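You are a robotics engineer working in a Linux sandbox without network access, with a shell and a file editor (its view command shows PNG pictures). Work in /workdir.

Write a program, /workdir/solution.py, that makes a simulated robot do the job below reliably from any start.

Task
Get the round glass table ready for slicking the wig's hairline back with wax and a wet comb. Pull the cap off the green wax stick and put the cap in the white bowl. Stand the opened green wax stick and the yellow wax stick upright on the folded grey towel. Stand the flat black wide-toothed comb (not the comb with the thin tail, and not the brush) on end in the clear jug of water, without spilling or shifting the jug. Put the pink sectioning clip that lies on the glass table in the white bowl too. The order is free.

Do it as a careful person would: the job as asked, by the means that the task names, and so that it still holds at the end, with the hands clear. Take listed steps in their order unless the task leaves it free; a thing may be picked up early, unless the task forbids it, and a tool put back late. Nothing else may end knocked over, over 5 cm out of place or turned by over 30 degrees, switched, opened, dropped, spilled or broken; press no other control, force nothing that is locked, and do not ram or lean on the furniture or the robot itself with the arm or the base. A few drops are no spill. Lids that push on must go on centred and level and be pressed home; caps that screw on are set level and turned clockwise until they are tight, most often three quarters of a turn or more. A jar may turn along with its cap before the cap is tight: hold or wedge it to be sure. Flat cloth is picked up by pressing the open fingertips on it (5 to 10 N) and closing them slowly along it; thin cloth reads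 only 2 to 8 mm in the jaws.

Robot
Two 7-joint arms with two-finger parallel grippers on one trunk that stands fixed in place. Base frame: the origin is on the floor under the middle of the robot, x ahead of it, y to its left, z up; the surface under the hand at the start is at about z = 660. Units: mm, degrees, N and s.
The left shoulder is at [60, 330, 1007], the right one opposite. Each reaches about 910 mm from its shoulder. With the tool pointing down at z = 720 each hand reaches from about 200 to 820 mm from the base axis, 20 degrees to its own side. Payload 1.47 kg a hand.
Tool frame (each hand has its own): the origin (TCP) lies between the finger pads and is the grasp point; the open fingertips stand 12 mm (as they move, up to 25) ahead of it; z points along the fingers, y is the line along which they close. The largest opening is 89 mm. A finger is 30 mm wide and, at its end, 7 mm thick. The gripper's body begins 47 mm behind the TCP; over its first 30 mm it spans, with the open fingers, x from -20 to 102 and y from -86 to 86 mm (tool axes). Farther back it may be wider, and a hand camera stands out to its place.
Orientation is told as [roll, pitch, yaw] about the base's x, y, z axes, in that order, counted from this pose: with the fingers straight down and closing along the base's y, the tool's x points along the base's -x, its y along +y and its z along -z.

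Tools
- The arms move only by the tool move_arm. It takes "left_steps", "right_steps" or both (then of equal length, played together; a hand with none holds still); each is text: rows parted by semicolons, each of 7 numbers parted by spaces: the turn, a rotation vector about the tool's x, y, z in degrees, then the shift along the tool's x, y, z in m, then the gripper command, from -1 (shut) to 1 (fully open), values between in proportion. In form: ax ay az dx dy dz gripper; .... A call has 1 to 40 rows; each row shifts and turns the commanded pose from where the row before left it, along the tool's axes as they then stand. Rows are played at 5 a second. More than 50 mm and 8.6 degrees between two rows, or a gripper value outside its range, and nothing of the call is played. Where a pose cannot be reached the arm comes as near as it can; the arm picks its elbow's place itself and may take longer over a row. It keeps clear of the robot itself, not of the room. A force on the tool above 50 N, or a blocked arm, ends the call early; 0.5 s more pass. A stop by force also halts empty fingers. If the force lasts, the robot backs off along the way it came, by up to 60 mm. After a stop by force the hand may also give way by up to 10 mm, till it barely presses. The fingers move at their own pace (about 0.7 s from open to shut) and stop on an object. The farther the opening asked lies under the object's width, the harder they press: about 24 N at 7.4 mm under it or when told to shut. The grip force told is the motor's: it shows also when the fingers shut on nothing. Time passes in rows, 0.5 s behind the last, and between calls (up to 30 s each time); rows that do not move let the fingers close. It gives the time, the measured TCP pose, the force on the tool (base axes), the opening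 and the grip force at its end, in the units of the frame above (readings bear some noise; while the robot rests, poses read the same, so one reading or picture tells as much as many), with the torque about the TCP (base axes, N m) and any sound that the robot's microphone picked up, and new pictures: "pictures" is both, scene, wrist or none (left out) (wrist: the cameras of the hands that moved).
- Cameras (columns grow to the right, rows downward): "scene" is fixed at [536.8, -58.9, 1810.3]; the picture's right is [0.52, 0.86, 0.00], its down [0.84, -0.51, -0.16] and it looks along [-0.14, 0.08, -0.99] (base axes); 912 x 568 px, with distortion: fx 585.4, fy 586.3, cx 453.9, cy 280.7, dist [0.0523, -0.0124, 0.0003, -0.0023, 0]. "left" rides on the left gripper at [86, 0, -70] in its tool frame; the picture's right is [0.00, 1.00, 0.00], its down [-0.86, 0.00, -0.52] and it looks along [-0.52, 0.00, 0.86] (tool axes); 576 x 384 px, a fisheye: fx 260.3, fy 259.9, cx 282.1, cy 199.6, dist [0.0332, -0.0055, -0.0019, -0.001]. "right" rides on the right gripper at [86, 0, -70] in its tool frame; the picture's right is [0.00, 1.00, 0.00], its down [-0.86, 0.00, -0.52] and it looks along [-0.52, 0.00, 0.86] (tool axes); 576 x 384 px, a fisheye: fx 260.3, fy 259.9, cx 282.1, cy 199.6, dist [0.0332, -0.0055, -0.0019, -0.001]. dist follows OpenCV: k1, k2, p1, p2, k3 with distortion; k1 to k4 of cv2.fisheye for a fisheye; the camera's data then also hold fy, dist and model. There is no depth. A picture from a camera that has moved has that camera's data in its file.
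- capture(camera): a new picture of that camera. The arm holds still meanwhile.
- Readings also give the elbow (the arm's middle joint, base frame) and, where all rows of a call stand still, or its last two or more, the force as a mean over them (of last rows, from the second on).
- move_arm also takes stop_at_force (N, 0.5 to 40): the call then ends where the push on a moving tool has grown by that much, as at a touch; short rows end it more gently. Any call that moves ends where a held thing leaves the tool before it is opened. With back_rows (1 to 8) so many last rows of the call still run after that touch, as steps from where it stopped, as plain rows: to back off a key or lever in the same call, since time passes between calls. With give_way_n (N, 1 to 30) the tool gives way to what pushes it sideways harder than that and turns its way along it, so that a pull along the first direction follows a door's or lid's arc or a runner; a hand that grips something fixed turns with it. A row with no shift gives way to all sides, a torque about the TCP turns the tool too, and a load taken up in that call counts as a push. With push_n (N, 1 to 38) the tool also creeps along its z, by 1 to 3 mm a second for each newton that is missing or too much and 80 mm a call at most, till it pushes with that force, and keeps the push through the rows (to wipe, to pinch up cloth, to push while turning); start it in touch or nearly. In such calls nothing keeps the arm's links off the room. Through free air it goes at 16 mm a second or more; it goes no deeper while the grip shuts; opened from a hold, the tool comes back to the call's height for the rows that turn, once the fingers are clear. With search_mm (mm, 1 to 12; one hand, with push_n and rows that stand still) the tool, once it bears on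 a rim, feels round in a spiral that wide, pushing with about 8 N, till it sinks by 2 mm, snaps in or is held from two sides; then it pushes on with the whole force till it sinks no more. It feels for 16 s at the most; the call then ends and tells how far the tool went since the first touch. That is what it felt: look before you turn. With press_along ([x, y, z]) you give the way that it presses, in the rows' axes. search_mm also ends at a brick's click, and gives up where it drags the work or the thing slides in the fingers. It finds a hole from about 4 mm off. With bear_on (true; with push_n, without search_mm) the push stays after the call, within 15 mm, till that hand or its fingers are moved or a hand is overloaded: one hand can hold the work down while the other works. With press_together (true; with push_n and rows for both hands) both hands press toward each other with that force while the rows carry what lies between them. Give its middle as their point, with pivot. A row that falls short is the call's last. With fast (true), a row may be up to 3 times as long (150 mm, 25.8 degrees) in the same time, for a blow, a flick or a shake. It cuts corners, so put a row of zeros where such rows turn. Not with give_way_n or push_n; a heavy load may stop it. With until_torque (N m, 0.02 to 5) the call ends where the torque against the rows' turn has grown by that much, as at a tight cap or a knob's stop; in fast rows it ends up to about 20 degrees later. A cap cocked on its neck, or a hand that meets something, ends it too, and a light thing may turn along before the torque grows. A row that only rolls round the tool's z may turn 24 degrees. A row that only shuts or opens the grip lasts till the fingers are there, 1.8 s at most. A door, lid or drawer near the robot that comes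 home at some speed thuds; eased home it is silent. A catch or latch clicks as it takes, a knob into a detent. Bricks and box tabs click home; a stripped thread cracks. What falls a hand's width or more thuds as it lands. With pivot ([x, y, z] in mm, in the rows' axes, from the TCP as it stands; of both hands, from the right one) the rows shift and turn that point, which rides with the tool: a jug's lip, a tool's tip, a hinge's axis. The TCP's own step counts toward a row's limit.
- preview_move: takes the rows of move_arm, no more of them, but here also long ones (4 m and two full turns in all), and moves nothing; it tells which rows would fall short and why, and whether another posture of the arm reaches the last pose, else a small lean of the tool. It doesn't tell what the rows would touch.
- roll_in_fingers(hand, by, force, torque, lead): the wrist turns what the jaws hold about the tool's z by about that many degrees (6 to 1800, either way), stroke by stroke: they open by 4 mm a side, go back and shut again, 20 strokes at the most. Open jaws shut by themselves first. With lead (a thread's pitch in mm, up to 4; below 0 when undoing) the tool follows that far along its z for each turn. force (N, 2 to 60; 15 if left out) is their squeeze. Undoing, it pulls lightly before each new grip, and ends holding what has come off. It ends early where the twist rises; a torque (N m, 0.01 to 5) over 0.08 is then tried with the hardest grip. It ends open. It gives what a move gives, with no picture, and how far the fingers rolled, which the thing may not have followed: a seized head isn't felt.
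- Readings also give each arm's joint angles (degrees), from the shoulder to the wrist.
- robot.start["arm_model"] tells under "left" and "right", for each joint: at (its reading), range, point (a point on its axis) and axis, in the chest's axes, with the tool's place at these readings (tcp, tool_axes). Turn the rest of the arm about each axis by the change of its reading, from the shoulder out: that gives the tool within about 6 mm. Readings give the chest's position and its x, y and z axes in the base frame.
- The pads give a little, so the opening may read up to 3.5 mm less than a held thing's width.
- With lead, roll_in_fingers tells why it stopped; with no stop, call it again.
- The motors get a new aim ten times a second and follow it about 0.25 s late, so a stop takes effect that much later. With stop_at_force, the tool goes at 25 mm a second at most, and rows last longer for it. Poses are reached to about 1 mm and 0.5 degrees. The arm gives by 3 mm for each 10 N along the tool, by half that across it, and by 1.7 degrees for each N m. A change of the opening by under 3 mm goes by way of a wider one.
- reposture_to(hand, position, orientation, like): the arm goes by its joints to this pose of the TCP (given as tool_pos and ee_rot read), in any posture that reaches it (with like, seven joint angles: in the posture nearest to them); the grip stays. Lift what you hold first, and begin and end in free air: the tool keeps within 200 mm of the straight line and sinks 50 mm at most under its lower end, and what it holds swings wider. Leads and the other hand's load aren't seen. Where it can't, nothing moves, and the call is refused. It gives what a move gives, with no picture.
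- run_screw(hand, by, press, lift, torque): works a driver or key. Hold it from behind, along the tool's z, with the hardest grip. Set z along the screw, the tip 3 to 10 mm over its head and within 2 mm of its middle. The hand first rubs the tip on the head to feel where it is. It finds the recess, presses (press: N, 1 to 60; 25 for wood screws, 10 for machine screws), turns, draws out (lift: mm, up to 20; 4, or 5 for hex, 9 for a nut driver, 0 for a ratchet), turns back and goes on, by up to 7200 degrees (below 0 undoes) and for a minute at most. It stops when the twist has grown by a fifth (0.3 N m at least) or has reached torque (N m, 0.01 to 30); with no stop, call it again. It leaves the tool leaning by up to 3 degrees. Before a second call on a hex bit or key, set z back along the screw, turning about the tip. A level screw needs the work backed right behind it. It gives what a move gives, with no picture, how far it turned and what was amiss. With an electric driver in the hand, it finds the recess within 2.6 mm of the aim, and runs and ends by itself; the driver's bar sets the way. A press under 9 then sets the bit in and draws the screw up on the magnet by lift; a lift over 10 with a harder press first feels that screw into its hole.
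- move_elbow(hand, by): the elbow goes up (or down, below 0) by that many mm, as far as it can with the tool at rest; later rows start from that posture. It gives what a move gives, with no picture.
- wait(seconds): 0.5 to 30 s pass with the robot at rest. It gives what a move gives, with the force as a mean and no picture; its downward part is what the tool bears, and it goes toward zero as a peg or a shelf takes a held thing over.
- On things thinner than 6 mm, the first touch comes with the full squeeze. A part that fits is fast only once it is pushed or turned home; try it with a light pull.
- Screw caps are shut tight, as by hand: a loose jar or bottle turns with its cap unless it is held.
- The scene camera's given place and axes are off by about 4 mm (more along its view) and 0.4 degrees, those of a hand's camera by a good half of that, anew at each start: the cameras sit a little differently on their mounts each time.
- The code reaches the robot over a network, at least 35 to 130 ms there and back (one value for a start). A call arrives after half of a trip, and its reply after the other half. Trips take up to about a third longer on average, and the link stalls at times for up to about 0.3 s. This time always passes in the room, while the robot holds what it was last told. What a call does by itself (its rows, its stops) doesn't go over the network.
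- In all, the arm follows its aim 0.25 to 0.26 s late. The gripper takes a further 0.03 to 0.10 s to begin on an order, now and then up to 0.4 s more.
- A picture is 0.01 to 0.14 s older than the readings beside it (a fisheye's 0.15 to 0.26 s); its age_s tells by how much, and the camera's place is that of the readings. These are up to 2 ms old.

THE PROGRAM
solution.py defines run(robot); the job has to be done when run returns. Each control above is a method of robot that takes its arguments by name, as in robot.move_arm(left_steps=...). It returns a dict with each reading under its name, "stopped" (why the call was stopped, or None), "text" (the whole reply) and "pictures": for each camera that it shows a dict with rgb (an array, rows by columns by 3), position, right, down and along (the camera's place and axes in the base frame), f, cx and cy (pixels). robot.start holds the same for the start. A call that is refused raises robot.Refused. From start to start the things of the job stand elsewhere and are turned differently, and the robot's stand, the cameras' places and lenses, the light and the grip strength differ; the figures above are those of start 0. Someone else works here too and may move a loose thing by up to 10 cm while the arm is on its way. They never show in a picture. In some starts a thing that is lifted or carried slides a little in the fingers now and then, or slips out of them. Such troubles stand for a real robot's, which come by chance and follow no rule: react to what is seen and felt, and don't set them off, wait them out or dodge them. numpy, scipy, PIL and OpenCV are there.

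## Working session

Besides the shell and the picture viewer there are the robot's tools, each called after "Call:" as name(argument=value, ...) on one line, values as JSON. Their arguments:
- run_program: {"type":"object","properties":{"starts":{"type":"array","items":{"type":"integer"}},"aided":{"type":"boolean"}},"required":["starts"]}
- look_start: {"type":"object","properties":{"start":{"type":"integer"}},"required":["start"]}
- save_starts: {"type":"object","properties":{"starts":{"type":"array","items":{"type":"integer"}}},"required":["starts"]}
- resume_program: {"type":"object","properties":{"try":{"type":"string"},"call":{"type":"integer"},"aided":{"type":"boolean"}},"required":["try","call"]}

Start 0 reads:
time: 0.0
left_tool_pos: [380.1, 94.4, 1060.9]
left_ee_rot: [0.0, 0.0, 0.0]
left_force: [-1.2, 0.1, -0.8]
left_wrist_torque: [0.01, -0.02, 0.01]
left_finger_gap: 88.8
left_grasp_force: 0.0
left_joint angles: [48.6, -16.2, -10.5, 117.9, -3.0, 78.1, -140.9]
left_elbow: [47.6, 359.4, 1302.4]
right_tool_pos: [507.8, -342.4, 995.0]
right_ee_rot: [0.0, 0.0, 0.0]
right_force: [-0.1, -0.8, 0.0]
right_wrist_torque: [-0.02, 0.0, -0.04]
right_finger_gap: 88.8
right_grasp_force: 0.2
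right_joint angles: [98.0, -55.1, -71.1, 113.7, -50.9, 90.7, -142.1]
right_elbow: [139.5, -549.1, 1187.2]
chest position: [-0.1, 0.1, 1006.8]
chest axes: [[1.0, -0.0002, 0.0], [0.0002, 1.0, 0.0], [0.0, 0.0, 1.0]]
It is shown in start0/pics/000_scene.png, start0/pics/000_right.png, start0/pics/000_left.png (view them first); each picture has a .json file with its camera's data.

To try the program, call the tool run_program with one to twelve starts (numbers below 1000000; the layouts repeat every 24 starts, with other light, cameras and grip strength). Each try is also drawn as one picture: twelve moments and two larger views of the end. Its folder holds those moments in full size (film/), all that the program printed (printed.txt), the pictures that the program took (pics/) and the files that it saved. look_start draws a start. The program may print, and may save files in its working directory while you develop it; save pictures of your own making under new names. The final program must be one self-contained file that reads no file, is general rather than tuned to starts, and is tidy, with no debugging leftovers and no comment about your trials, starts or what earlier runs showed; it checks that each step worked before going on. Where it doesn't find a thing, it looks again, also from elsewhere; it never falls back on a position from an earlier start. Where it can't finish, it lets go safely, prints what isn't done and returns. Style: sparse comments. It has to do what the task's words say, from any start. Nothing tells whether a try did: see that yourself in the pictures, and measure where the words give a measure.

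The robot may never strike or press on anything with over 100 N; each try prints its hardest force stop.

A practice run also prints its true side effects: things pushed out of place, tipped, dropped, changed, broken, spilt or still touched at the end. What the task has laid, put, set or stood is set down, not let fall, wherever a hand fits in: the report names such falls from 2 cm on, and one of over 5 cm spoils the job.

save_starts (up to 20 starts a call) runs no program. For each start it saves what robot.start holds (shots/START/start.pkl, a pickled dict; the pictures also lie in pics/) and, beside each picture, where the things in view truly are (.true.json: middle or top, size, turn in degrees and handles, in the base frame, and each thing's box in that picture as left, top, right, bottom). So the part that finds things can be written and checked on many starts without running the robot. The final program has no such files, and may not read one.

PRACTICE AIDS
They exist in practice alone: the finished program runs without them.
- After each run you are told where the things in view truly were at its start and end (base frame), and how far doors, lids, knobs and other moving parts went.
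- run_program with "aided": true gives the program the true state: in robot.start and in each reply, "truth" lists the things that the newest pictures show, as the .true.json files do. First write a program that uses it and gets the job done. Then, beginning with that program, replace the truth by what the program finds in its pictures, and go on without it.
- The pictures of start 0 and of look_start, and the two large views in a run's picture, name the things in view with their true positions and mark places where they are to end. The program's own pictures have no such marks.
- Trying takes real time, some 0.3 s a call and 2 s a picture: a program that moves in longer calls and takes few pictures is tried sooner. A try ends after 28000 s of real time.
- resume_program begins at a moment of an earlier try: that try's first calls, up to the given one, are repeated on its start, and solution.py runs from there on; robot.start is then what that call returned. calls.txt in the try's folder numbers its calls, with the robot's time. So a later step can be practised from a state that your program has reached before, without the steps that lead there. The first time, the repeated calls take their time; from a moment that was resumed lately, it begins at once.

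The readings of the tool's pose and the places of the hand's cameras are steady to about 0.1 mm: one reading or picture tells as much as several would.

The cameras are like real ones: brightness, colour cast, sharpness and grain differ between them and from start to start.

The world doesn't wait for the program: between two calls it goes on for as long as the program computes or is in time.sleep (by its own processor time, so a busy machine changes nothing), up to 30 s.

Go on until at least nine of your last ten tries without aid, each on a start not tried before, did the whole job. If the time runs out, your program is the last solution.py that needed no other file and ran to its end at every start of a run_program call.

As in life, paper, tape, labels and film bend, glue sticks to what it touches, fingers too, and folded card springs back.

```bash
cd /workdir; ls -laR . | head -50; cat start0/pics/*.json; nproc; free -g; python3 -c "import cv2, scipy, numpy; print(cv2.__version__, scipy.__version__, numpy.__version__)"; pip list 2>/dev/null
```

```text
.:
total 16
drwxr-xr-x  4 agent agent 4096 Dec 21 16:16 .
drwxr-xr-x 22 root  root  4096 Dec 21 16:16 ..
drwxr-xr-x  2 agent agent 4096 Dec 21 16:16 pics
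drwxr-xr-x  3 agent agent 4096 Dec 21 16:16 start0

./pics:
total 8
drwxr-xr-x 2 agent agent 4096 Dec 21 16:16 .
drwxr-xr-x 4 agent agent 4096 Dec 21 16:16 ..

./start0:
total 12
drwxr-xr-x 3 agent agent 4096 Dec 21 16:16 .
drwxr-xr-x 4 agent agent 4096 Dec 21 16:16 ..
drwxr-xr-x 2 agent agent 4096 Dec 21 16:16 pics

./start0/pics:
total 1348
drwxr-xr-x 2 agent agent   4096 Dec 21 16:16 .
drwxr-xr-x 3 agent agent   4096 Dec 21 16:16 ..
-rw-r--r-- 1 agent agent    271 Jan  1  1970 000_left.json
-rw-r--r-- 1 agent agent 314779 Jan  1  1970 000_left.png
-rw-r--r-- 1 agent agent    272 Jan  1  1970 000_right.json
-rw-r--r-- 1 agent agent 314725 Jan  1  1970 000_right.png
-rw-r--r-- 1 agent agent    273 Jan  1  1970 000_scene.json
-rw-r--r-- 1 agent agent 727551 Jan  1  1970 000_scene.png
{"position": [294.5, 94.6, 1131.2], "right": [0.0003, 1.0, -0.0001], "down": [0.8564, -0.0001, 0.5164], "along": [0.5164, -0.0003, -0.8564], "f": 260.3, "cx": 282.1, "cy": 199.6, "fy": 259.9, "dist": [0.0332, -0.0055, -0.0019, -0.001], "model": "fisheye", "age_s": 0.181}{"position": [421.1, -342.8, 1065.4], "right": [0.0008, 1.0, 0.0001], "down": [0.8562, -0.0008, 0.5166], "along": [0.5166, -0.0002, -0.8562], "f": 260.3, "cx": 282.1, "cy": 199.6, "fy": 259.9, "dist": [0.0332, -0.0055, -0.0019, -0.001], "model": "fisheye", "age_s": 0.244}{"position": [536.8, -58.9, 1810.3], "right": [0.5179, 0.8554, 0.0], "down": [0.8444, -0.5112, -0.1603], "along": [-0.1372, 0.083, -0.9871], "f": 585.4, "cx": 453.9, "cy": 280.7, "fy": 586.3, "dist": [0.0523, -0.0124, 0.0003, -0.0023, 0], "model": "radial", "age_s": 0.048}2
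               total        used        free      shared  buff/cache   available
Mem:               3           0           3           0           0           3
Swap:              0           0           0
4.12.0 1.16.1 2.3.5
```

View /workdir/start0/pics/000_scene.png

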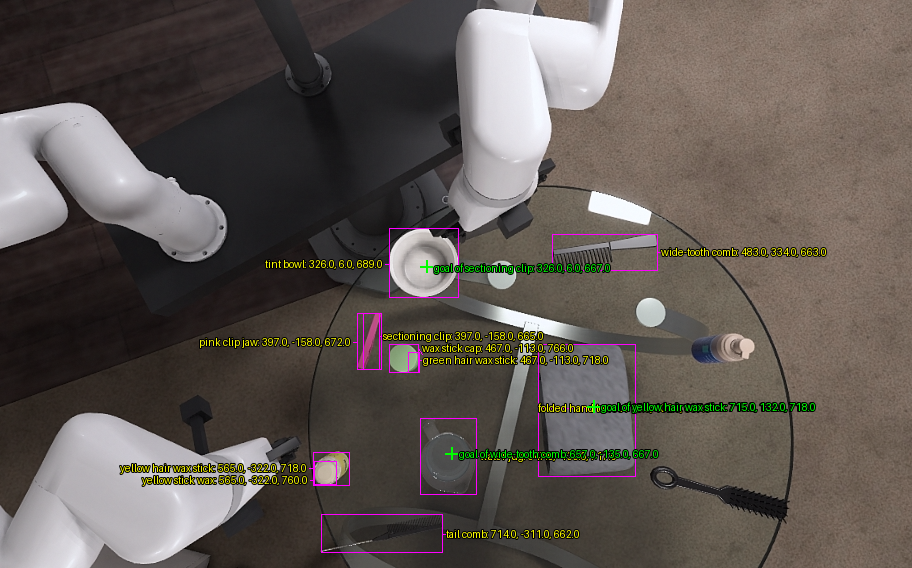

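View /workdir/start0/pics/000_right.png

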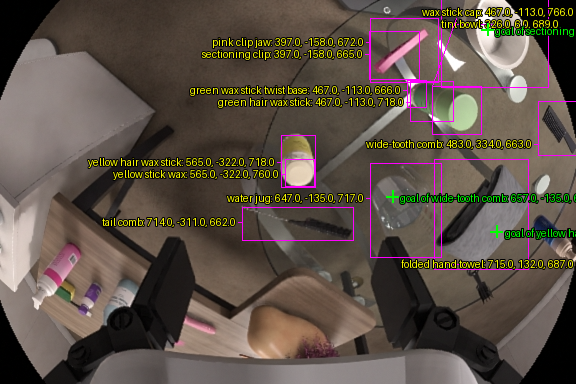

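View /workdir/start0/pics/000_left.png

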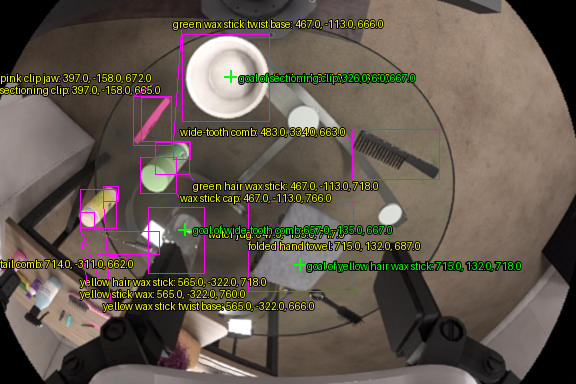

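Call:
save_starts(starts=[0,1,2,3,4,5,6,7,8,9,10,11,12,13,14,15,16,17,18,19])

```text
shots/0: start.pkl, pics/000_scene.true.json, pics/000_right.true.json, pics/000_left.true.json
shots/1: start.pkl, pics/000_scene.true.json, pics/000_right.true.json, pics/000_left.true.json
shots/2: start.pkl, pics/000_scene.true.json, pics/000_right.true.json, pics/000_left.true.json
shots/3: start.pkl, pics/000_scene.true.json, pics/000_right.true.json, pics/000_left.true.json
shots/4: start.pkl, pics/000_scene.true.json, pics/000_right.true.json, pics/000_left.true.json
shots/5: start.pkl, pics/000_scene.true.json, pics/000_right.true.json, pics/000_left.true.json
shots/6: start.pkl, pics/000_scene.true.json, pics/000_right.true.json, pics/000_left.true.json
shots/7: start.pkl, pics/000_scene.true.json, pics/000_right.true.json, pics/000_left.true.json
shots/8: start.pkl, pics/000_scene.true.json, pics/000_right.true.json, pics/000_left.true.json
shots/9: start.pkl, pics/000_scene.true.json, pics/000_right.true.json, pics/000_left.true.json
shots/10: start.pkl, pics/000_scene.true.json, pics/000_right.true.json, pics/000_left.true.json
shots/11: start.pkl, pics/000_scene.true.json, pics/000_right.true.json, pics/000_left.true.json
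shots/12: start.pkl, pics/000_scene.true.json, pics/000_right.true.json, pics/000_left.true.json
shots/13: start.pkl, pics/000_scene.true.json, pics/000_right.true.json, pics/000_left.true.json
shots/14: start.pkl, pics/000_scene.true.json, pics/000_right.true.json, pics/000_left.true.json
shots/15: start.pkl, pics/000_scene.true.json, pics/000_right.true.json, pics/000_left.true.json
shots/16: start.pkl, pics/000_scene.true.json, pics/000_right.true.json, pics/000_left.true.json
shots/17: start.pkl, pics/000_scene.true.json, pics/000_right.true.json, pics/000_left.true.json
shots/18: start.pkl, pics/000_scene.true.json, pics/000_right.true.json, pics/000_left.true.json
shots/19: start.pkl, pics/000_scene.true.json, pics/000_right.true.json, pics/000_left.true.json
```

Call:
save_starts(starts=[20,21,22,23,24,25,26,27,28,29,30,31,32,33,34,35,36,37,38,39])

```text
shots/20: start.pkl, pics/000_scene.true.json, pics/000_right.true.json, pics/000_left.true.json
shots/21: start.pkl, pics/000_scene.true.json, pics/000_right.true.json, pics/000_left.true.json
shots/22: start.pkl, pics/000_scene.true.json, pics/000_right.true.json, pics/000_left.true.json
shots/23: start.pkl, pics/000_scene.true.json, pics/000_right.true.json, pics/000_left.true.json
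shots/24: start.pkl, pics/000_scene.true.json, pics/000_right.true.json, pics/000_left.true.json
shots/25: start.pkl, pics/000_scene.true.json, pics/000_right.true.json, pics/000_left.true.json
shots/26: start.pkl, pics/000_scene.true.json, pics/000_right.true.json, pics/000_left.true.json
shots/27: start.pkl, pics/000_scene.true.json, pics/000_right.true.json, pics/000_left.true.json
shots/28: start.pkl, pics/000_scene.true.json, pics/000_right.true.json, pics/000_left.true.json
shots/29: start.pkl, pics/000_scene.true.json, pics/000_right.true.json, pics/000_left.true.json
shots/30: start.pkl, pics/000_scene.true.json, pics/000_right.true.json, pics/000_left.true.json
shots/31: start.pkl, pics/000_scene.true.json, pics/000_right.true.json, pics/000_left.true.json
shots/32: start.pkl, pics/000_scene.true.json, pics/000_right.true.json, pics/000_left.true.json
shots/33: start.pkl, pics/000_scene.true.json, pics/000_right.true.json, pics/000_left.true.json
shots/34: start.pkl, pics/000_scene.true.json, pics/000_right.true.json, pics/000_left.true.json
shots/35: start.pkl, pics/000_scene.true.json, pics/000_right.true.json, pics/000_left.true.json
shots/36: start.pkl, pics/000_scene.true.json, pics/000_right.true.json, pics/000_left.true.json
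shots/37: start.pkl, pics/000_scene.true.json, pics/000_right.true.json, pics/000_left.true.json
shots/38: start.pkl, pics/000_scene.true.json, pics/000_right.true.json, pics/000_left.true.json
shots/39: start.pkl, pics/000_scene.true.json, pics/000_right.true.json, pics/000_left.true.json
```

```bash
cd /workdir; ls -R shots/0; python3 -c "
import json,pickle
print(json.dumps(json.load(open('shots/0/pics/000_scene.true.json')),indent=0).replace('\n',' '))
s=pickle.load(open('shots/0/start.pkl','rb'))
for k,v in s.items():
    if k=='pictures':
        for c,p in v.items():
            print(c,{a:(b if a!='rgb' else b.shape) for a,b in p.items()})
    else: print(k,repr(v))
"; which gcc g++ cc; python3 -V; python3 -c "help('modules')" 2>/dev/null | tail -80
```

```text
shots/0:
pics
start.pkl

shots/0/pics:
000_left.json
000_left.png
000_left.true.json
000_right.json
000_right.png
000_right.true.json
000_scene.json
000_scene.png
000_scene.true.json
{ "time_s": 0.0, "things": [ { "name": "green hair wax stick", "centre": [ 467.0, -113.0, 718.0 ], "size": [ 46.0, 46.0, 93.0 ], "yaw": 45.0, "tilt": 0, "foot_top_z": [ 672.0, 765.0 ], "box": [ 408, 352, 419, 372 ] }, { "name": "tint bowl", "centre": [ 326.0, 6.0, 689.0 ], "size": [ 132.0, 129.0, 57.0 ], "yaw": -144.0, "tilt": 0, "foot_top_z": [ 660.0, 717.0 ], "box": [ 389, 228, 458, 297 ] }, { "name": "folded hand towel", "centre": [ 715.0, 132.0, 687.0 ], "size": [ 238.0, 176.0, 55.0 ], "yaw": 153.0, "tilt": 0, "foot_top_z": [ 650.0, 723.0 ], "box": [ 538, 344, 635, 476 ] }, { "name": "yellow hair wax stick", "centre": [ 565.0, -322.0, 718.0 ], "size": [ 46.0, 46.0, 93.0 ], "yaw": 23.0, "tilt": 0, "foot_top_z": [ 672.0, 765.0 ], "box": [ 313, 452, 349, 485 ] }, { "name": "wide-tooth comb", "centre": [ 483.0, 334.0, 663.0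 ], "size": [ 210.0, 46.0, 6.0 ], "yaw": -112.0, "tilt": 0, "foot_top_z": [ 660.0, 666.0 ], "box": [ 552, 234, 657, 270 ] }, { "name": "water jug", "centre": [ 647.0, -135.0, 717.0 ], "size": [ 133.0, 95.0, 115.0 ], "yaw": 179.0, "tilt": 0, "foot_top_z": [ 660.0, 775.0 ], "handles": [ [ 587.0, -134.0, 723.0 ] ], "box": [ 420, 418, 476, 494 ] }, { "name": "sectioning clip", "centre": [ 397.0, -158.0, 665.0 ], "size": [ 110.0, 15.0, 10.0 ], "yaw": 133.0, "tilt": 0, "foot_top_z": [ 660.0, 670.0 ], "box": [ 363, 313, 379, 369 ] }, { "name": "yellow stick wax", "centre": [ 565.0, -322.0, 760.0 ], "moves": "slides", "axis": [ 0.0, 0.0, 1.0 ], "now": 8.0, "shut_open": [ 0.0, 8.0 ], "box": [ 314, 461, 336, 484 ] }, { "name": "wax stick cap", "centre": [ 467.0, -113.0, 766.0 ], "size": [ 49.0, 49.0, 34.0 ], "yaw": 45.0, "tilt": 0, "foot_top_z": [ 749.0, 783.0 ], "box": [ 389, 344, 418, 372 ] }, { "name": "yellow wax stick twist base", "centre": [ 565.0, -322.0, 666.0 ], "handles": [ [ 565.0, -322.0, 665.0 ] ], "moves": "turns", "axis": [ 0.0, 0.0, 1.0 ], "pivot": [ 565.0, -322.0, 665.0 ], "now": 540.0, "shut_open": [ 0.0, 540.0 ] }, { "name": "pink clip jaw", "centre": [ 397.0, -158.0, 672.0 ], "handles": [ [ 431.0, -195.0, 681.0 ] ], "moves": "turns", "axis": [ 0.73, 0.68, 0.0 ], "pivot": [ 414.0, -176.0, 670.0 ], "now": -0.0, "shut_open": [ 0.0, 28.0 ], "box": [ 357, 313, 381, 369 ] }, { "name": "green wax stick twist base", "centre": [ 467.0, -113.0, 666.0 ], "handles": [ [ 467.0, -113.0, 665.0 ] ], "moves": "turns", "axis": [ 0.0, 0.0, 1.0 ], "pivot": [ 467.0, -113.0, 665.0 ], "now": -0.0, "shut_open": [ 0.0, 540.0 ] }, { "name": "tail comb", "centre": [ 714.0, -311.0, 662.0 ], "size": [ 225.0, 25.0, 4.0 ], "yaw": 70.0, "tilt": 0, "foot_top_z": [ 660.0, 665.0 ], "box": [ 321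, 514, 442, 552 ] } ] }
stopped None
text 'time: 0.0\nleft_tool_pos: [380.1, 94.4, 1060.9]\nleft_ee_rot: [0.0, 0.0, 0.0]\nleft_force: [-1.2, 0.1, -0.8]\nleft_wrist_torque: [0.01, -0.02, 0.01]\nleft_finger_gap: 88.8\nleft_grasp_force: 0.0\nleft_joint angles: [48.6, -16.2, -10.5, 117.9, -3.0, 78.1, -140.9]\nleft_elbow: [47.6, 359.4, 1302.4]\nright_tool_pos: [507.8, -342.4, 995.0]\nright_ee_rot: [0.0, 0.0, 0.0]\nright_force: [-0.1, -0.8, 0.0]\nright_wrist_torque: [-0.02, 0.0, -0.04]\nright_finger_gap: 88.8\nright_grasp_force: 0.2\nright_joint angles: [98.0, -55.1, -71.1, 113.7, -50.9, 90.7, -142.1]\nright_elbow: [139.5, -549.1, 1187.2]\nchest position: [-0.1, 0.1, 1006.8]\nchest axes: [[1.0, -0.0002, 0.0], [0.0002, 1.0, 0.0], [0.0, 0.0, 1.0]]'
time 0.0
left_tool_pos [380.1, 94.4, 1060.9]
left_ee_rot [0.0, 0.0, 0.0]
left_force [-1.2, 0.1, -0.8]
left_wrist_torque [0.01, -0.02, 0.01]
left_finger_gap 88.8
left_grasp_force 0.0
left_joint angles [48.6, -16.2, -10.5, 117.9, -3.0, 78.1, -140.9]
left_elbow [47.6, 359.4, 1302.4]
right_tool_pos [507.8, -342.4, 995.0]
right_ee_rot [0.0, 0.0, 0.0]
right_force [-0.1, -0.8, 0.0]
right_wrist_torque [-0.02, 0.0, -0.04]
right_finger_gap 88.8
right_grasp_force 0.2
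right_joint angles [98.0, -55.1, -71.1, 113.7, -50.9, 90.7, -142.1]
right_elbow [139.5, -549.1, 1187.2]
chest position [-0.1, 0.1, 1006.8]
chest axes [[1.0, -0.0002, 0.0], [0.0002, 1.0, 0.0], [0.0, 0.0, 1.0]]
scene {'position': array([ 536.8,  -58.9, 1810.3]), 'right': array([0.5179, 0.8554, 0.    ]), 'down': array([ 0.8444, -0.5112, -0.1603]), 'along': array([-0.1372,  0.083 , -0.9871]), 'f': 585.4, 'cx': 453.9, 'cy': 280.7, 'fy': 586.3, 'dist': array([ 0.0523, -0.0124,  0.0003, -0.0023,  0.    ]), 'model': 'radial', 'age_s': 0.048, 'rgb': (568, 912, 3)}
right {'position': array([ 421.1, -342.8, 1065.4]), 'right': array([8.e-04, 1.e+00, 1.e-04]), 'down': array([ 8.562e-01, -8.000e-04,  5.166e-01]), 'along': array([ 5.166e-01, -2.000e-04, -8.562e-01]), 'f': 260.3, 'cx': 282.1, 'cy': 199.6, 'fy': 259.9, 'dist': array([ 0.0332, -0.0055, -0.0019, -0.001 ]), 'model': 'fisheye', 'age_s': 0.244, 'rgb': (384, 576, 3)}
left {'position': array([ 294.5,   94.6, 1131.2]), 'right': array([ 3.e-04,  1.e+00, -1.e-04]), 'down': array([ 8.564e-01, -1.000e-04,  5.164e-01]), 'along': array([ 5.164e-01, -3.000e-04, -8.564e-01]), 'f': 260.3, 'cx': 282.1, 'cy': 199.6, 'fy': 259.9, 'dist': array([ 0.0332, -0.0055, -0.0019, -0.001 ]), 'model': 'fisheye', 'age_s': 0.181, 'rgb': (384, 576, 3)}
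arm_model {'left': {'at': [48.6, -16.18, -10.55, 117.88, -2.99, 78.06, -140.93], 'range': [[-175.0, 175.0], [-116.0, 118.0], [-175.0, 175.0], [-3.0, 181.0], [-175.0, 175.0], [-95.0, 178.0], [-175.0, 175.0]], 'point': [[60.0, 330.0, 0.0], [60.0, 330.0, 0.0], [6.0, 391.2, 281.4], [46.0, 360.4, 295.8], [321.1, 142.2, 300.6], [321.1, 142.2, 300.6], [380.1, 94.3, 203.6]], 'axis': [[0.0, 0.0, -1.0], [0.7501, 0.6613, 0.0], [0.1842, -0.209, -0.9604], [0.6212, 0.782, -0.051], [-0.7594, 0.6168, 0.207], [0.6304, 0.7763, 0.0], [0.0001, -0.0001, 1.0]], 'slides': [False, False, False, False, False, False, False], 'tcp': [380.1, 94.3, 53.8], 'tool_axes': [[-1.0, 0.0002, 0.0001], [0.0002, 1.0, 0.0001], [-0.0001, 0.0001, -1.0]]}, 'right': {'at': [97.97, -55.09, -71.13, 113.7, -50.9, 90.73, -142.07], 'range': [[-175.0, 175.0], [-116.0, 118.0], [-175.0, 175.0], [-3.0, 181.0], [-175.0, 175.0], [-95.0, 178.0], [-175.0, 175.0]], 'point': [[60.0, -330.0, 0.0], [60.0, -330.0, 0.0], [93.3, -567.9, 167.7], [141.2, -551.4, 181.6], [447.8, -388.8, 234.9], [447.8, -388.8, 234.9], [507.8, -342.1, 137.9]], 'axis': [[0.0, 0.0, 1.0], [-0.9903, -0.1387, 0.0], [0.1138, -0.8121, 0.5724], [-0.3954, 0.4915, 0.776], [0.7889, 0.6144, 0.0128], [-0.6145, 0.7889, 0.0], [0.0001, 0.0, -1.0]], 'slides': [False, False, False, False, False, False, False], 'tcp': [507.8, -342.1, -11.9], 'tool_axes': [[-1.0, 0.0003, -0.0001], [0.0003, 1.0, 0.0], [0.0001, 0.0, -1.0]]}}
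Python 3.13.15
__future__          _string             fileinput           resource
__hello__           _strptime           fnmatch             rlcompleter
__phello__          _struct             fractions           robot_link
_abc                _suggestions        fsspec              runpy
_aix_support        _symtable           ftplib              sched
_android_support    _sysconfig          functools           scipy
_apple_support      _sysconfigdata__linux_x86_64-linux-gnu gc                  secrets
_ast                _testbuffer         genericpath         select
_asyncio            _testcapi           getopt              selectors
_bisect             _testclinic         getpass             shelve
_blake2             _testclinic_limited gettext             shlex
_bz2                _testexternalinspection glfw                shutil
_codecs             _testimportmultiple glob                signal
_codecs_cn          _testinternalcapi   graphlib            site
_codecs_hk          _testlimitedcapi    grp                 smtplib
_codecs_iso2022     _testmultiphase     gzip                socket
_codecs_jp          _testsinglephase    hashlib             socketserver
_codecs_kr          _thread             heapq               sqlite3
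_codecs_tw          _threading_local    hmac                sre_compile
_collections        _tokenize           html                sre_constants
_collections_abc    _tracemalloc        http                sre_parse
_colorize           _typing             idlelib             ssl
_compat_pickle      _uuid               imaplib             stat
_compression        _warnings           importlib           statistics
_contextvars        _weakref            importlib_resources string
_csv                _weakrefset         inspect             stringprep
_ctypes             _xxtestfuzz         io                  struct
_ctypes_test        _zoneinfo           ipaddress           subprocess
_curses             abc                 itertools           symtable
_curses_panel       absl                json                sys
_datetime           antigravity         keyword             sysconfig
_dbm                argparse            linecache           syslog
_decimal            array               locale              tabnanny
_elementtree        ast                 logging             tarfile
_functools          asyncio             lzma                tempfile
_gdbm               atexit              mailbox             termios
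_hashlib            base64              marshal             test
_heapq              bdb                 math                textwrap
_imp                binascii            mimetypes           this
_interpchannels     bisect              mmap                threading
_interpqueues       builtins            modulefinder        time
_interpreters       bz2                 mujoco              timeit
_io                 cProfile            multiprocessing     tkinter
_ios_support        calendar            netrc               token
_json               cmath               ntpath              tokenize
_locale             cmd                 nturl2path          tomllib
_lsprof             code                numbers             trace
_lzma               codecs              numpy               traceback
_markupbase         codeop              opcode              tracemalloc
_md5                collections         operator            tty
_multibytecodec     colorsys            optparse            turtle
_multiprocessing    compileall          os                  turtledemo
_opcode             concurrent          pathlib             types
_opcode_metadata    configparser        pdb                 typing
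_operator           contextlib          pickle              typing_extensions
_osx_support        contextvars         pickletools         unicodedata
_pickle             copy                pkgutil             unittest
_posixshmem         copyreg             platform            urllib
_posixsubprocess    csv                 plistlib            uuid
_py_abc             ctypes              poplib              venv
_pydatetime         curses              posix               warnings
_pydecimal          cv2                 posixpath           wave
_pyio               dataclasses         pprint              weakref
_pylong             datetime            profile             webbrowser
_pyrepl             dbm                 pstats              wsgiref
_queue              decimal             pty                 xml
_random             difflib             pwd                 xmlrpc
_sha1               dis                 py_compile          xxlimited
_sha2               doctest             pyclbr              xxlimited_35
_sha3               email               pydoc               xxsubtype
_signal             encodings           pydoc_data          zipapp
_sitebuiltins       ensurepip           pyexpat             zipfile
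_socket             enum                queue               zipimport
_sqlite3            errno               quopri              zipp
_sre                etils               random              zlib
_ssl                faulthandler        re                  zoneinfo

Enter any module name to get more help.  Or, type "modules spam" to search
for modules whose name or summary contain the string "spam".
which: no gcc in (/usr/local/sbin:/usr/local/bin:/usr/sbin:/usr/bin:/sbin:/bin)
which: no g++ in (/usr/local/sbin:/usr/local/bin:/usr/sbin:/usr/bin:/sbin:/bin)
which: no cc in (/usr/local/sbin:/usr/local/bin:/usr/sbin:/usr/bin:/sbin:/bin)
```

```bash
cd /workdir; mkdir -p dev out; cat > dev/layouts.py <<'E'
import json,pickle,numpy as np,cv2
for i in range(40):
    T={}
    for c in ['scene','left','right']:
        for t in json.load(open(f'shots/{i}/pics/000_{c}.true.json'))['things']:
            T.setdefault(t['name'],t)
    s=pickle.load(open(f'shots/{i}/start.pkl','rb'))
    def f(n):
        t=T.get(n)
        return '   --  ' if t is None else '(%4d %4d %3d|%4d)'%(*t['centre'],t.get('yaw',0))
    print(i,*[k+f(n) for k,n in [('G','green hair wax stick'),('Y','yellow hair wax stick'),('B','tint bowl'),('T','folded hand towel'),('C','wide-tooth comb'),('J','water jug'),('P','sectioning clip'),('tc','tail comb')]])
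    if i<26: print('     ',s['left_tool_pos'],s['right_tool_pos'],s['left_ee_rot'],s['pictures']['scene']['position'],[ (n,T[n].get('size')) for n in T if 'size' in T[n] and n in('green hair wax stick','folded hand towel','water jug','wide-tooth comb','tint bowl')][:0], set(T)-{'green hair wax stick','yellow hair wax stick','tint bowl','folded hand towel','wide-tooth comb','water jug','sectioning clip','tail comb','yellow stick wax','wax stick cap','yellow wax stick twist base','green wax stick twist base','pink clip jaw'})
for k in range(4):
    ims=[cv2.resize(cv2.imread(f'shots/{i}/pics/000_scene.png'),None,fx=.8,fy=.8,interpolation=cv2.INTER_AREA) for i in range(6*k,6*k+6)]
    cv2.imwrite(f'out/lay{k}.png',np.vstack([np.hstack(ims[j:j+2]) for j in (0,2,4)]))
E
python3 dev/layouts.py
```

```text
0 G( 467 -113 718|  45) Y( 565 -322 718|  23) B( 326    6 689|-144) T( 715  132 687| 153) C( 483  334 663|-112) J( 647 -135 717| 179) P( 397 -158 665| 133) tc( 714 -311 662|  70)
      [380.1, 94.4, 1060.9] [507.8, -342.4, 995.0] [0.0, 0.0, 0.0] [ 536.8  -58.9 1810.3] [] set()
1 G( 361 -361 718|  45) Y( 459 -569 718|  23) B( 242 -242 689| 141) T( 561 -118 687| 129) C( 234  -52 663|-145) J( 674 -367 717| 140) P( 333 -503 665|  38) tc( 608 -559 662|  70)
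      [387.3, -55.8, 1077.5] [417.4, -486.3, 1017.4] [0.0, 0.0, 0.0] [ 433.7 -163.7 1733.6] [] {'foam mousse pump'}
2 G( 560 -100 718|  90) Y( 777 -177 718|  68) B( 401 -121 689|  44) T( 503  175 687| 171) C( 232   64 663| -72) J( 734   64 717|  36) P( 660 -212 665| -26) tc   --  
      [451.1, 104.1, 1017.9] [408.5, -270.6, 1026.3] [0.0, 0.0, 0.0] [ 545.6 -178.9 1720.1] [] {'foam mousse pump'}
3 G( 510 -100 718|  90) Y( 727 -177 718|  68) B( 390 -154 689| -12) T( 428  162 687| -96) C( 278  299 663| -92) J( 625   31 717|  21) P( 606 -109 665| -17) tc   --  
      [431.6, 166.7, 1028.3] [435.9, -155.6, 1007.4] [0.0, 0.0, 0.0] [ 792.1  119.5 1706.5] [] {'foam mousse bottle', 'foam mousse pump'}
4 G( 537 -113 718|  45) Y( 636 -322 718|  23) B( 418   11 689| -76) T( 625  148 687|  52) C( 601  387 663|  30) J( 790  -22 717|-128) P( 714 -261 665|-135) tc   --  
      [445.5, 124.9, 1060.4] [427.1, -178.3, 1034.9] [0.0, 0.0, 0.0] [ 776.5 -112.5 1821.9] [] set()
5 G( 560    0 718|  90) Y( 777  -77 718|  68) B( 413   34 689|  29) T( 517  321 687| 103) C( 258  392 663| 112) J( 852  253 717| 107) P( 720   19 665|  41) tc   --  
      [542.3, 350.0, 1000.1] [512.2, -89.3, 1050.8] [0.0, -0.1, 0.0] [ 905.4   62.2 1769.2] [] {'foam mousse bottle', 'foam mousse pump'}
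6 G( 560    0 718|  90) Y( 777  -78 718|  68) B( 251  150 689|-111) T( 521  245 687|  78) C( 279  357 663|  19) J( 767  263 717| -83) P( 669  -97 665|-162) tc   --  
      [383.3, 259.4, 1096.0] [450.3, -106.8, 1019.8] [0.0, 0.0, 0.0] [ 398.2   59.6 1810.1] [] {'foam mousse pump'}
7 G( 510 -100 718|  90) Y( 727 -177 718|  68) B( 323 -127 689|  85) T( 454  216 687|-169) C( 222  167 663|  71) J( 668   -4 717| 129) P( 555 -239 665| 172) tc   --  
      [434.4, 160.2, 1007.0] [414.2, -206.7, 1055.3] [0.0, 0.0, 0.0] [ 543.8 -126.5 1745.6] [] {'foam mousse bottle', 'foam mousse pump'}
8 G( 361 -361 718|  45) Y( 459 -569 718|  23) B( 226 -301 689| -40) T( 488 -127 687| 131) C( 223  -29 663|  51) J( 715 -395 717| 178) P( 530 -465 665|  23) tc   --  
      [305.0, 286.9, 966.1] [304.8, -286.7, 966.1] [0.8, -5.5, 174.8] [ 384.8   67.1 1804.9] [] {'foam mousse bottle', 'foam mousse pump'}
9 G( 610 -150 718|  90) Y( 828 -227 718|  68) B( 469 -186 689| 144) T( 515  177 687|  84) C( 286   83 663| 132) J( 700  234 717| -68) P( 655 -211 665|  15) tc   --  
      [450.3, 107.0, 1010.8] [387.1, -253.9, 1095.8] [0.0, 0.0, 0.0] [ 805.3 -175.8 1715.1] [] {'foam mousse bottle', 'foam mousse pump'}
10 G( 467 -113 718|  45) Y( 565 -322 718|  23) B( 317  -29 689|  47) T( 627  148 687|  66) C( 418  299 663| -62) J( 764  -60 717|-167) P( 536  -44 665| 131) tc   --  
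      [367.7, 135.1, 1079.0] [425.2, -183.0, 1072.2] [0.0, 0.0, 0.0] [ 888.   270.9 2042.3] [] set()
11 G( 510 -100 718|  90) Y( 727 -177 718|  68) B( 385 -125 689| -90) T( 430  130 687|  90) C( 236  298 663|  52) J( 629  196 717|  52) P( 518 -201 665|-154) tc   --  
      [436.0, 155.3, 1002.1] [410.0, -214.6, 1081.3] [0.0, 0.0, 0.1] [ 426.9  -90.9 1797.6] [] {'foam mousse bottle', 'foam mousse pump'}
12 G( 467 -113 718|  45) Y( 565 -322 718|  23) B( 366  -38 689| -48) T( 688  242 687| 134) C( 477  352 663|-106) J( 876   -5 717|  70) P( 490 -246 665|-137) tc   --  
      [436.8, 152.5, 1066.6] [419.3, -196.2, 1052.8] [0.0, 0.0, 0.0] [ 639.9 -152.5 1807.8] [] set()
13 G( 510 -100 718|  90) Y( 727 -177 718|  68) B( 362  -79 689| -18) T( 430  198 687|-153) C( 225   61 663|  98) J( 768  184 717|-135) P( 656   13 665| 170) tc   --  
      [460.8, 212.3, 1072.1] [419.4, -195.6, 1049.9] [0.0, 0.0, 0.0] [ 4.8380e+02 -8.0000e-01  1.7436e+03] [] {'foam mousse bottle', 'foam mousse pump'}
14 G( 560  -50 718|  90) Y( 777 -127 718|  68) B( 401  -73 689|  91) T( 472  223 687|-109) C( 247  129 663|  67) J( 715  136 717|-172) P( 720   -4 665|-155) tc   --  
      [427.8, 176.3, 1004.0] [369.7, -129.1, 1074.2] [0.0, 0.0, 0.0] [ 528.2  -39.8 1757.1] [] {'foam mousse bottle', 'foam mousse pump'}
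15 G( 396 -113 718|  45) Y( 495 -322 718|  23) B( 332   18 689|  18) T( 540  144 687| 152) C( 415  374 663|  77) J( 719  -36 717|   1) P( 358 -211 665| 128) tc   --  
      [371.5, 124.1, 1077.7] [416.7, -201.5, 1050.1] [0.0, 0.0, 0.0] [ 573.7  -38.7 1840.6] [] set()
16 G( 467 -113 718|  45) Y( 565 -322 718|  23) B( 333   -8 689| -18) T( 703  126 687|  45) C( 410  311 663| 131) J( 872  -42 717|  89) P( 399 -226 665|-151) tc   --  
      [372.9, 120.3, 1083.4] [399.8, -233.6, 1095.6] [0.0, 0.0, 0.0] [ 729.8  102.4 1774.4] [] set()
17 G( 537 -113 718|  45) Y( 636 -322 718|  23) B( 427  -55 689|-152) T( 745  175 687|  48) C( 488  251 663| 136) J( 860   16 717| -78) P( 551   12 665| 132) tc   --  
      [376.6, 107.3, 1095.7] [409.5, -215.8, 1088.9] [0.0, 0.0, 0.0] [ 632.9   96.7 1739.5] [] set()
18 G( 560 -100 718|  90) Y( 777 -177 718|  68) B( 429 -129 689| -89) T( 482  217 687|  13) C( 244  181 663| 110) J( 749   -8 717| 106) P( 635 -166 665| -16) tc   --  
      [445.4, 125.1, 1026.9] [395.6, -239.8, 1051.5] [0.0, 0.0, 0.0] [ 514.8 -261.1 1725.6] [] {'foam mousse bottle', 'foam mousse pump'}
19 G( 560  -50 718|  90) Y( 777 -127 718|  68) B( 403  -74 689| -84) T( 508  196 687|  -4) C( 215  213 663|  60) J( 865  277 717|-109) P( 671  -84 665|  68) tc   --  
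      [438.8, 257.3, 1089.0] [434.4, -160.2, 1035.2] [0.0, 0.0, 0.0] [ 893.8  137.5 1755.7] [] {'foam mousse bottle', 'foam mousse pump'}
20 G( 560 -100 718|  90) Y( 777 -177 718|  68) B( 366  -87 689|  -3) T( 424  151 687|-122) C( 219  205 663| -94) J( 822  230 717| 108) P( 636  132 665| 108) tc   --  
      [494.8, 201.1, 992.5] [435.1, -158.2, 1059.9] [0.0, 0.0, 0.1] [ 480.1  123.  1791. ] [] {'foam mousse bottle', 'foam mousse pump'}
21 G( 560  -50 718|  90) Y( 777 -128 718|  68) B( 429  -36 689| -14) T( 486  228 687|-143) C( 239  118 663|  67) J( 716  245 717|  81) P( 571 -138 665| -65) tc   --  
      [422.6, 188.8, 1066.1] [445.2, -126.0, 1024.0] [0.0, 0.0, 0.0] [ 562.    72.7 1753.2] [] {'foam mousse pump'}
22 G( 537 -113 718|  45) Y( 636 -322 718|  23) B( 426   20 689|  55) T( 643  106 687|  45) C( 460  251 663| 102) J( 863   21 717|  97) P( 498 -242 665| -19) tc   --  
      [364.0, 144.6, 1094.2] [497.5, -213.8, 999.5] [0.0, 0.0, 0.0] [ 832.7 -196.1 1701. ] [] set()
23 G( 510  -50 718|  90) Y( 727 -127 718|  68) B( 336  -69 689|-102) T( 404  228 687| 160) C( 201  256 663|  99) J( 632  159 717| -93) P( 559 -140 665| 110) tc   --  
      [418.8, 197.3, 1035.3] [364.6, -143.0, 1088.8] [0.0, 0.0, 0.0] [ 713.3 -113.1 1699.1] [] {'foam mousse bottle', 'foam mousse pump'}
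24 G( 467 -113 718|  45) Y( 565 -322 718|  23) B( 326    6 689|-144) T( 715  132 687| 153) C( 483  334 663|-112) J( 647 -135 717| 179) P( 397 -158 665| 133) tc   --  
      [443.3, 132.8, 1055.6] [388.5, -251.9, 1092.6] [0.0, 0.0, 0.0] [ 211.6   46.9 1769.4] [] set()
25 G( 361 -361 718|  45) Y( 459 -569 718|  23) B( 242 -242 689| 141) T( 561 -118 687| 129) C( 234  -52 663|-145) J( 674 -367 717| 140) P( 333 -503 665|  38) tc( 608 -559 662|  70)
      [462.4, -15.2, 1064.4] [436.6, -468.9, 1054.6] [0.0, 0.0, 0.0] [ 648.9  -95.2 1689.4] [] {'foam mousse bottle', 'foam mousse pump'}
26 G( 560 -100 718|  90) Y( 777 -178 718|  68) B( 401 -121 689|  44) T( 503  175 687| 171) C( 232   64 663| -72) J( 734   64 717|  36) P( 660 -212 665| -26) tc   --  
27 G( 510 -100 718|  90) Y( 727 -177 718|  68) B( 390 -154 689| -12) T( 428  162 687| -96) C( 278  299 663| -92) J( 625   31 717|  21) P( 606 -109 665| -17) tc   --  
28 G( 537 -113 718|  45) Y( 636 -322 718|  23) B( 418   11 689| -76) T( 625  148 687|  52) C( 601  387 663|  30) J( 790  -22 717|-128) P( 714 -261 665|-135) tc   --  
29 G( 560    0 718|  90) Y( 777  -78 718|  68) B( 413   34 689|  29) T( 517  321 687| 103) C( 259  392 663| 112) J( 852  252 717| 107) P( 720   18 665|  41) tc   --  
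30 G( 560    0 718|  90) Y( 777  -78 718|  68) B( 251  150 689|-111) T( 521  245 687|  78) C( 279  357 663|  19) J( 767  263 717| -83) P( 669  -97 665|-162) tc   --  
31 G( 510 -100 718|  90) Y( 727 -177 718|  68) B( 323 -127 689|  85) T( 454  216 687|-169) C( 222  167 663|  71) J( 668   -4 717| 129) P( 555 -239 665| 172) tc   --  
32 G( 361 -361 718|  45) Y( 459 -569 718|  23) B( 226 -301 689| -40) T( 488 -127 687| 131) C( 223  -29 663|  51) J( 715 -395 717| 178) P( 530 -465 665|  23) tc   --  
33 G( 610 -150 718|  90) Y( 828 -227 718|  68) B( 469 -186 689| 144) T( 515  177 687|  84) C( 286   83 663| 132) J( 700  234 717| -68) P( 655 -211 665|  15) tc   --  
34 G( 467 -113 718|  45) Y( 565 -322 718|  23) B( 317  -29 689|  47) T( 627  148 687|  66) C( 418  299 663| -62) J( 764  -60 717|-167) P( 536  -44 665| 131) tc   --  
35 G( 510 -100 718|  90) Y( 727 -177 718|  68) B( 385 -125 689| -90) T( 430  130 687|  90) C( 236  298 663|  52) J( 629  196 717|  52) P( 518 -201 665|-154) tc   --  
36 G( 467 -113 718|  45) Y( 565 -322 718|  23) B( 366  -38 689| -48) T( 688  242 687| 134) C( 477  352 663|-106) J( 876   -5 717|  70) P( 490 -246 665|-137) tc( 714 -311 662|  70)
37 G( 510 -100 718|  90) Y( 727 -177 718|  68) B( 362  -79 689| -18) T( 430  198 687|-153) C( 225   61 663|  98) J( 768  184 717|-135) P( 656   13 665| 170) tc   --  
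38 G( 560  -50 718|  90) Y( 777 -127 718|  68) B( 401  -73 689|  91) T( 472  223 687|-109) C( 247  129 663|  67) J( 715  136 717|-172) P( 720   -4 665|-155) tc   --  
39 G( 396 -113 718|  45) Y( 495 -322 718|  23) B( 332   18 689|  18) T( 540  144 687| 152) C( 415  374 663|  77) J( 719  -36 717|   1) P( 358 -211 665| 128) tc( 644 -311 662|  70)
```

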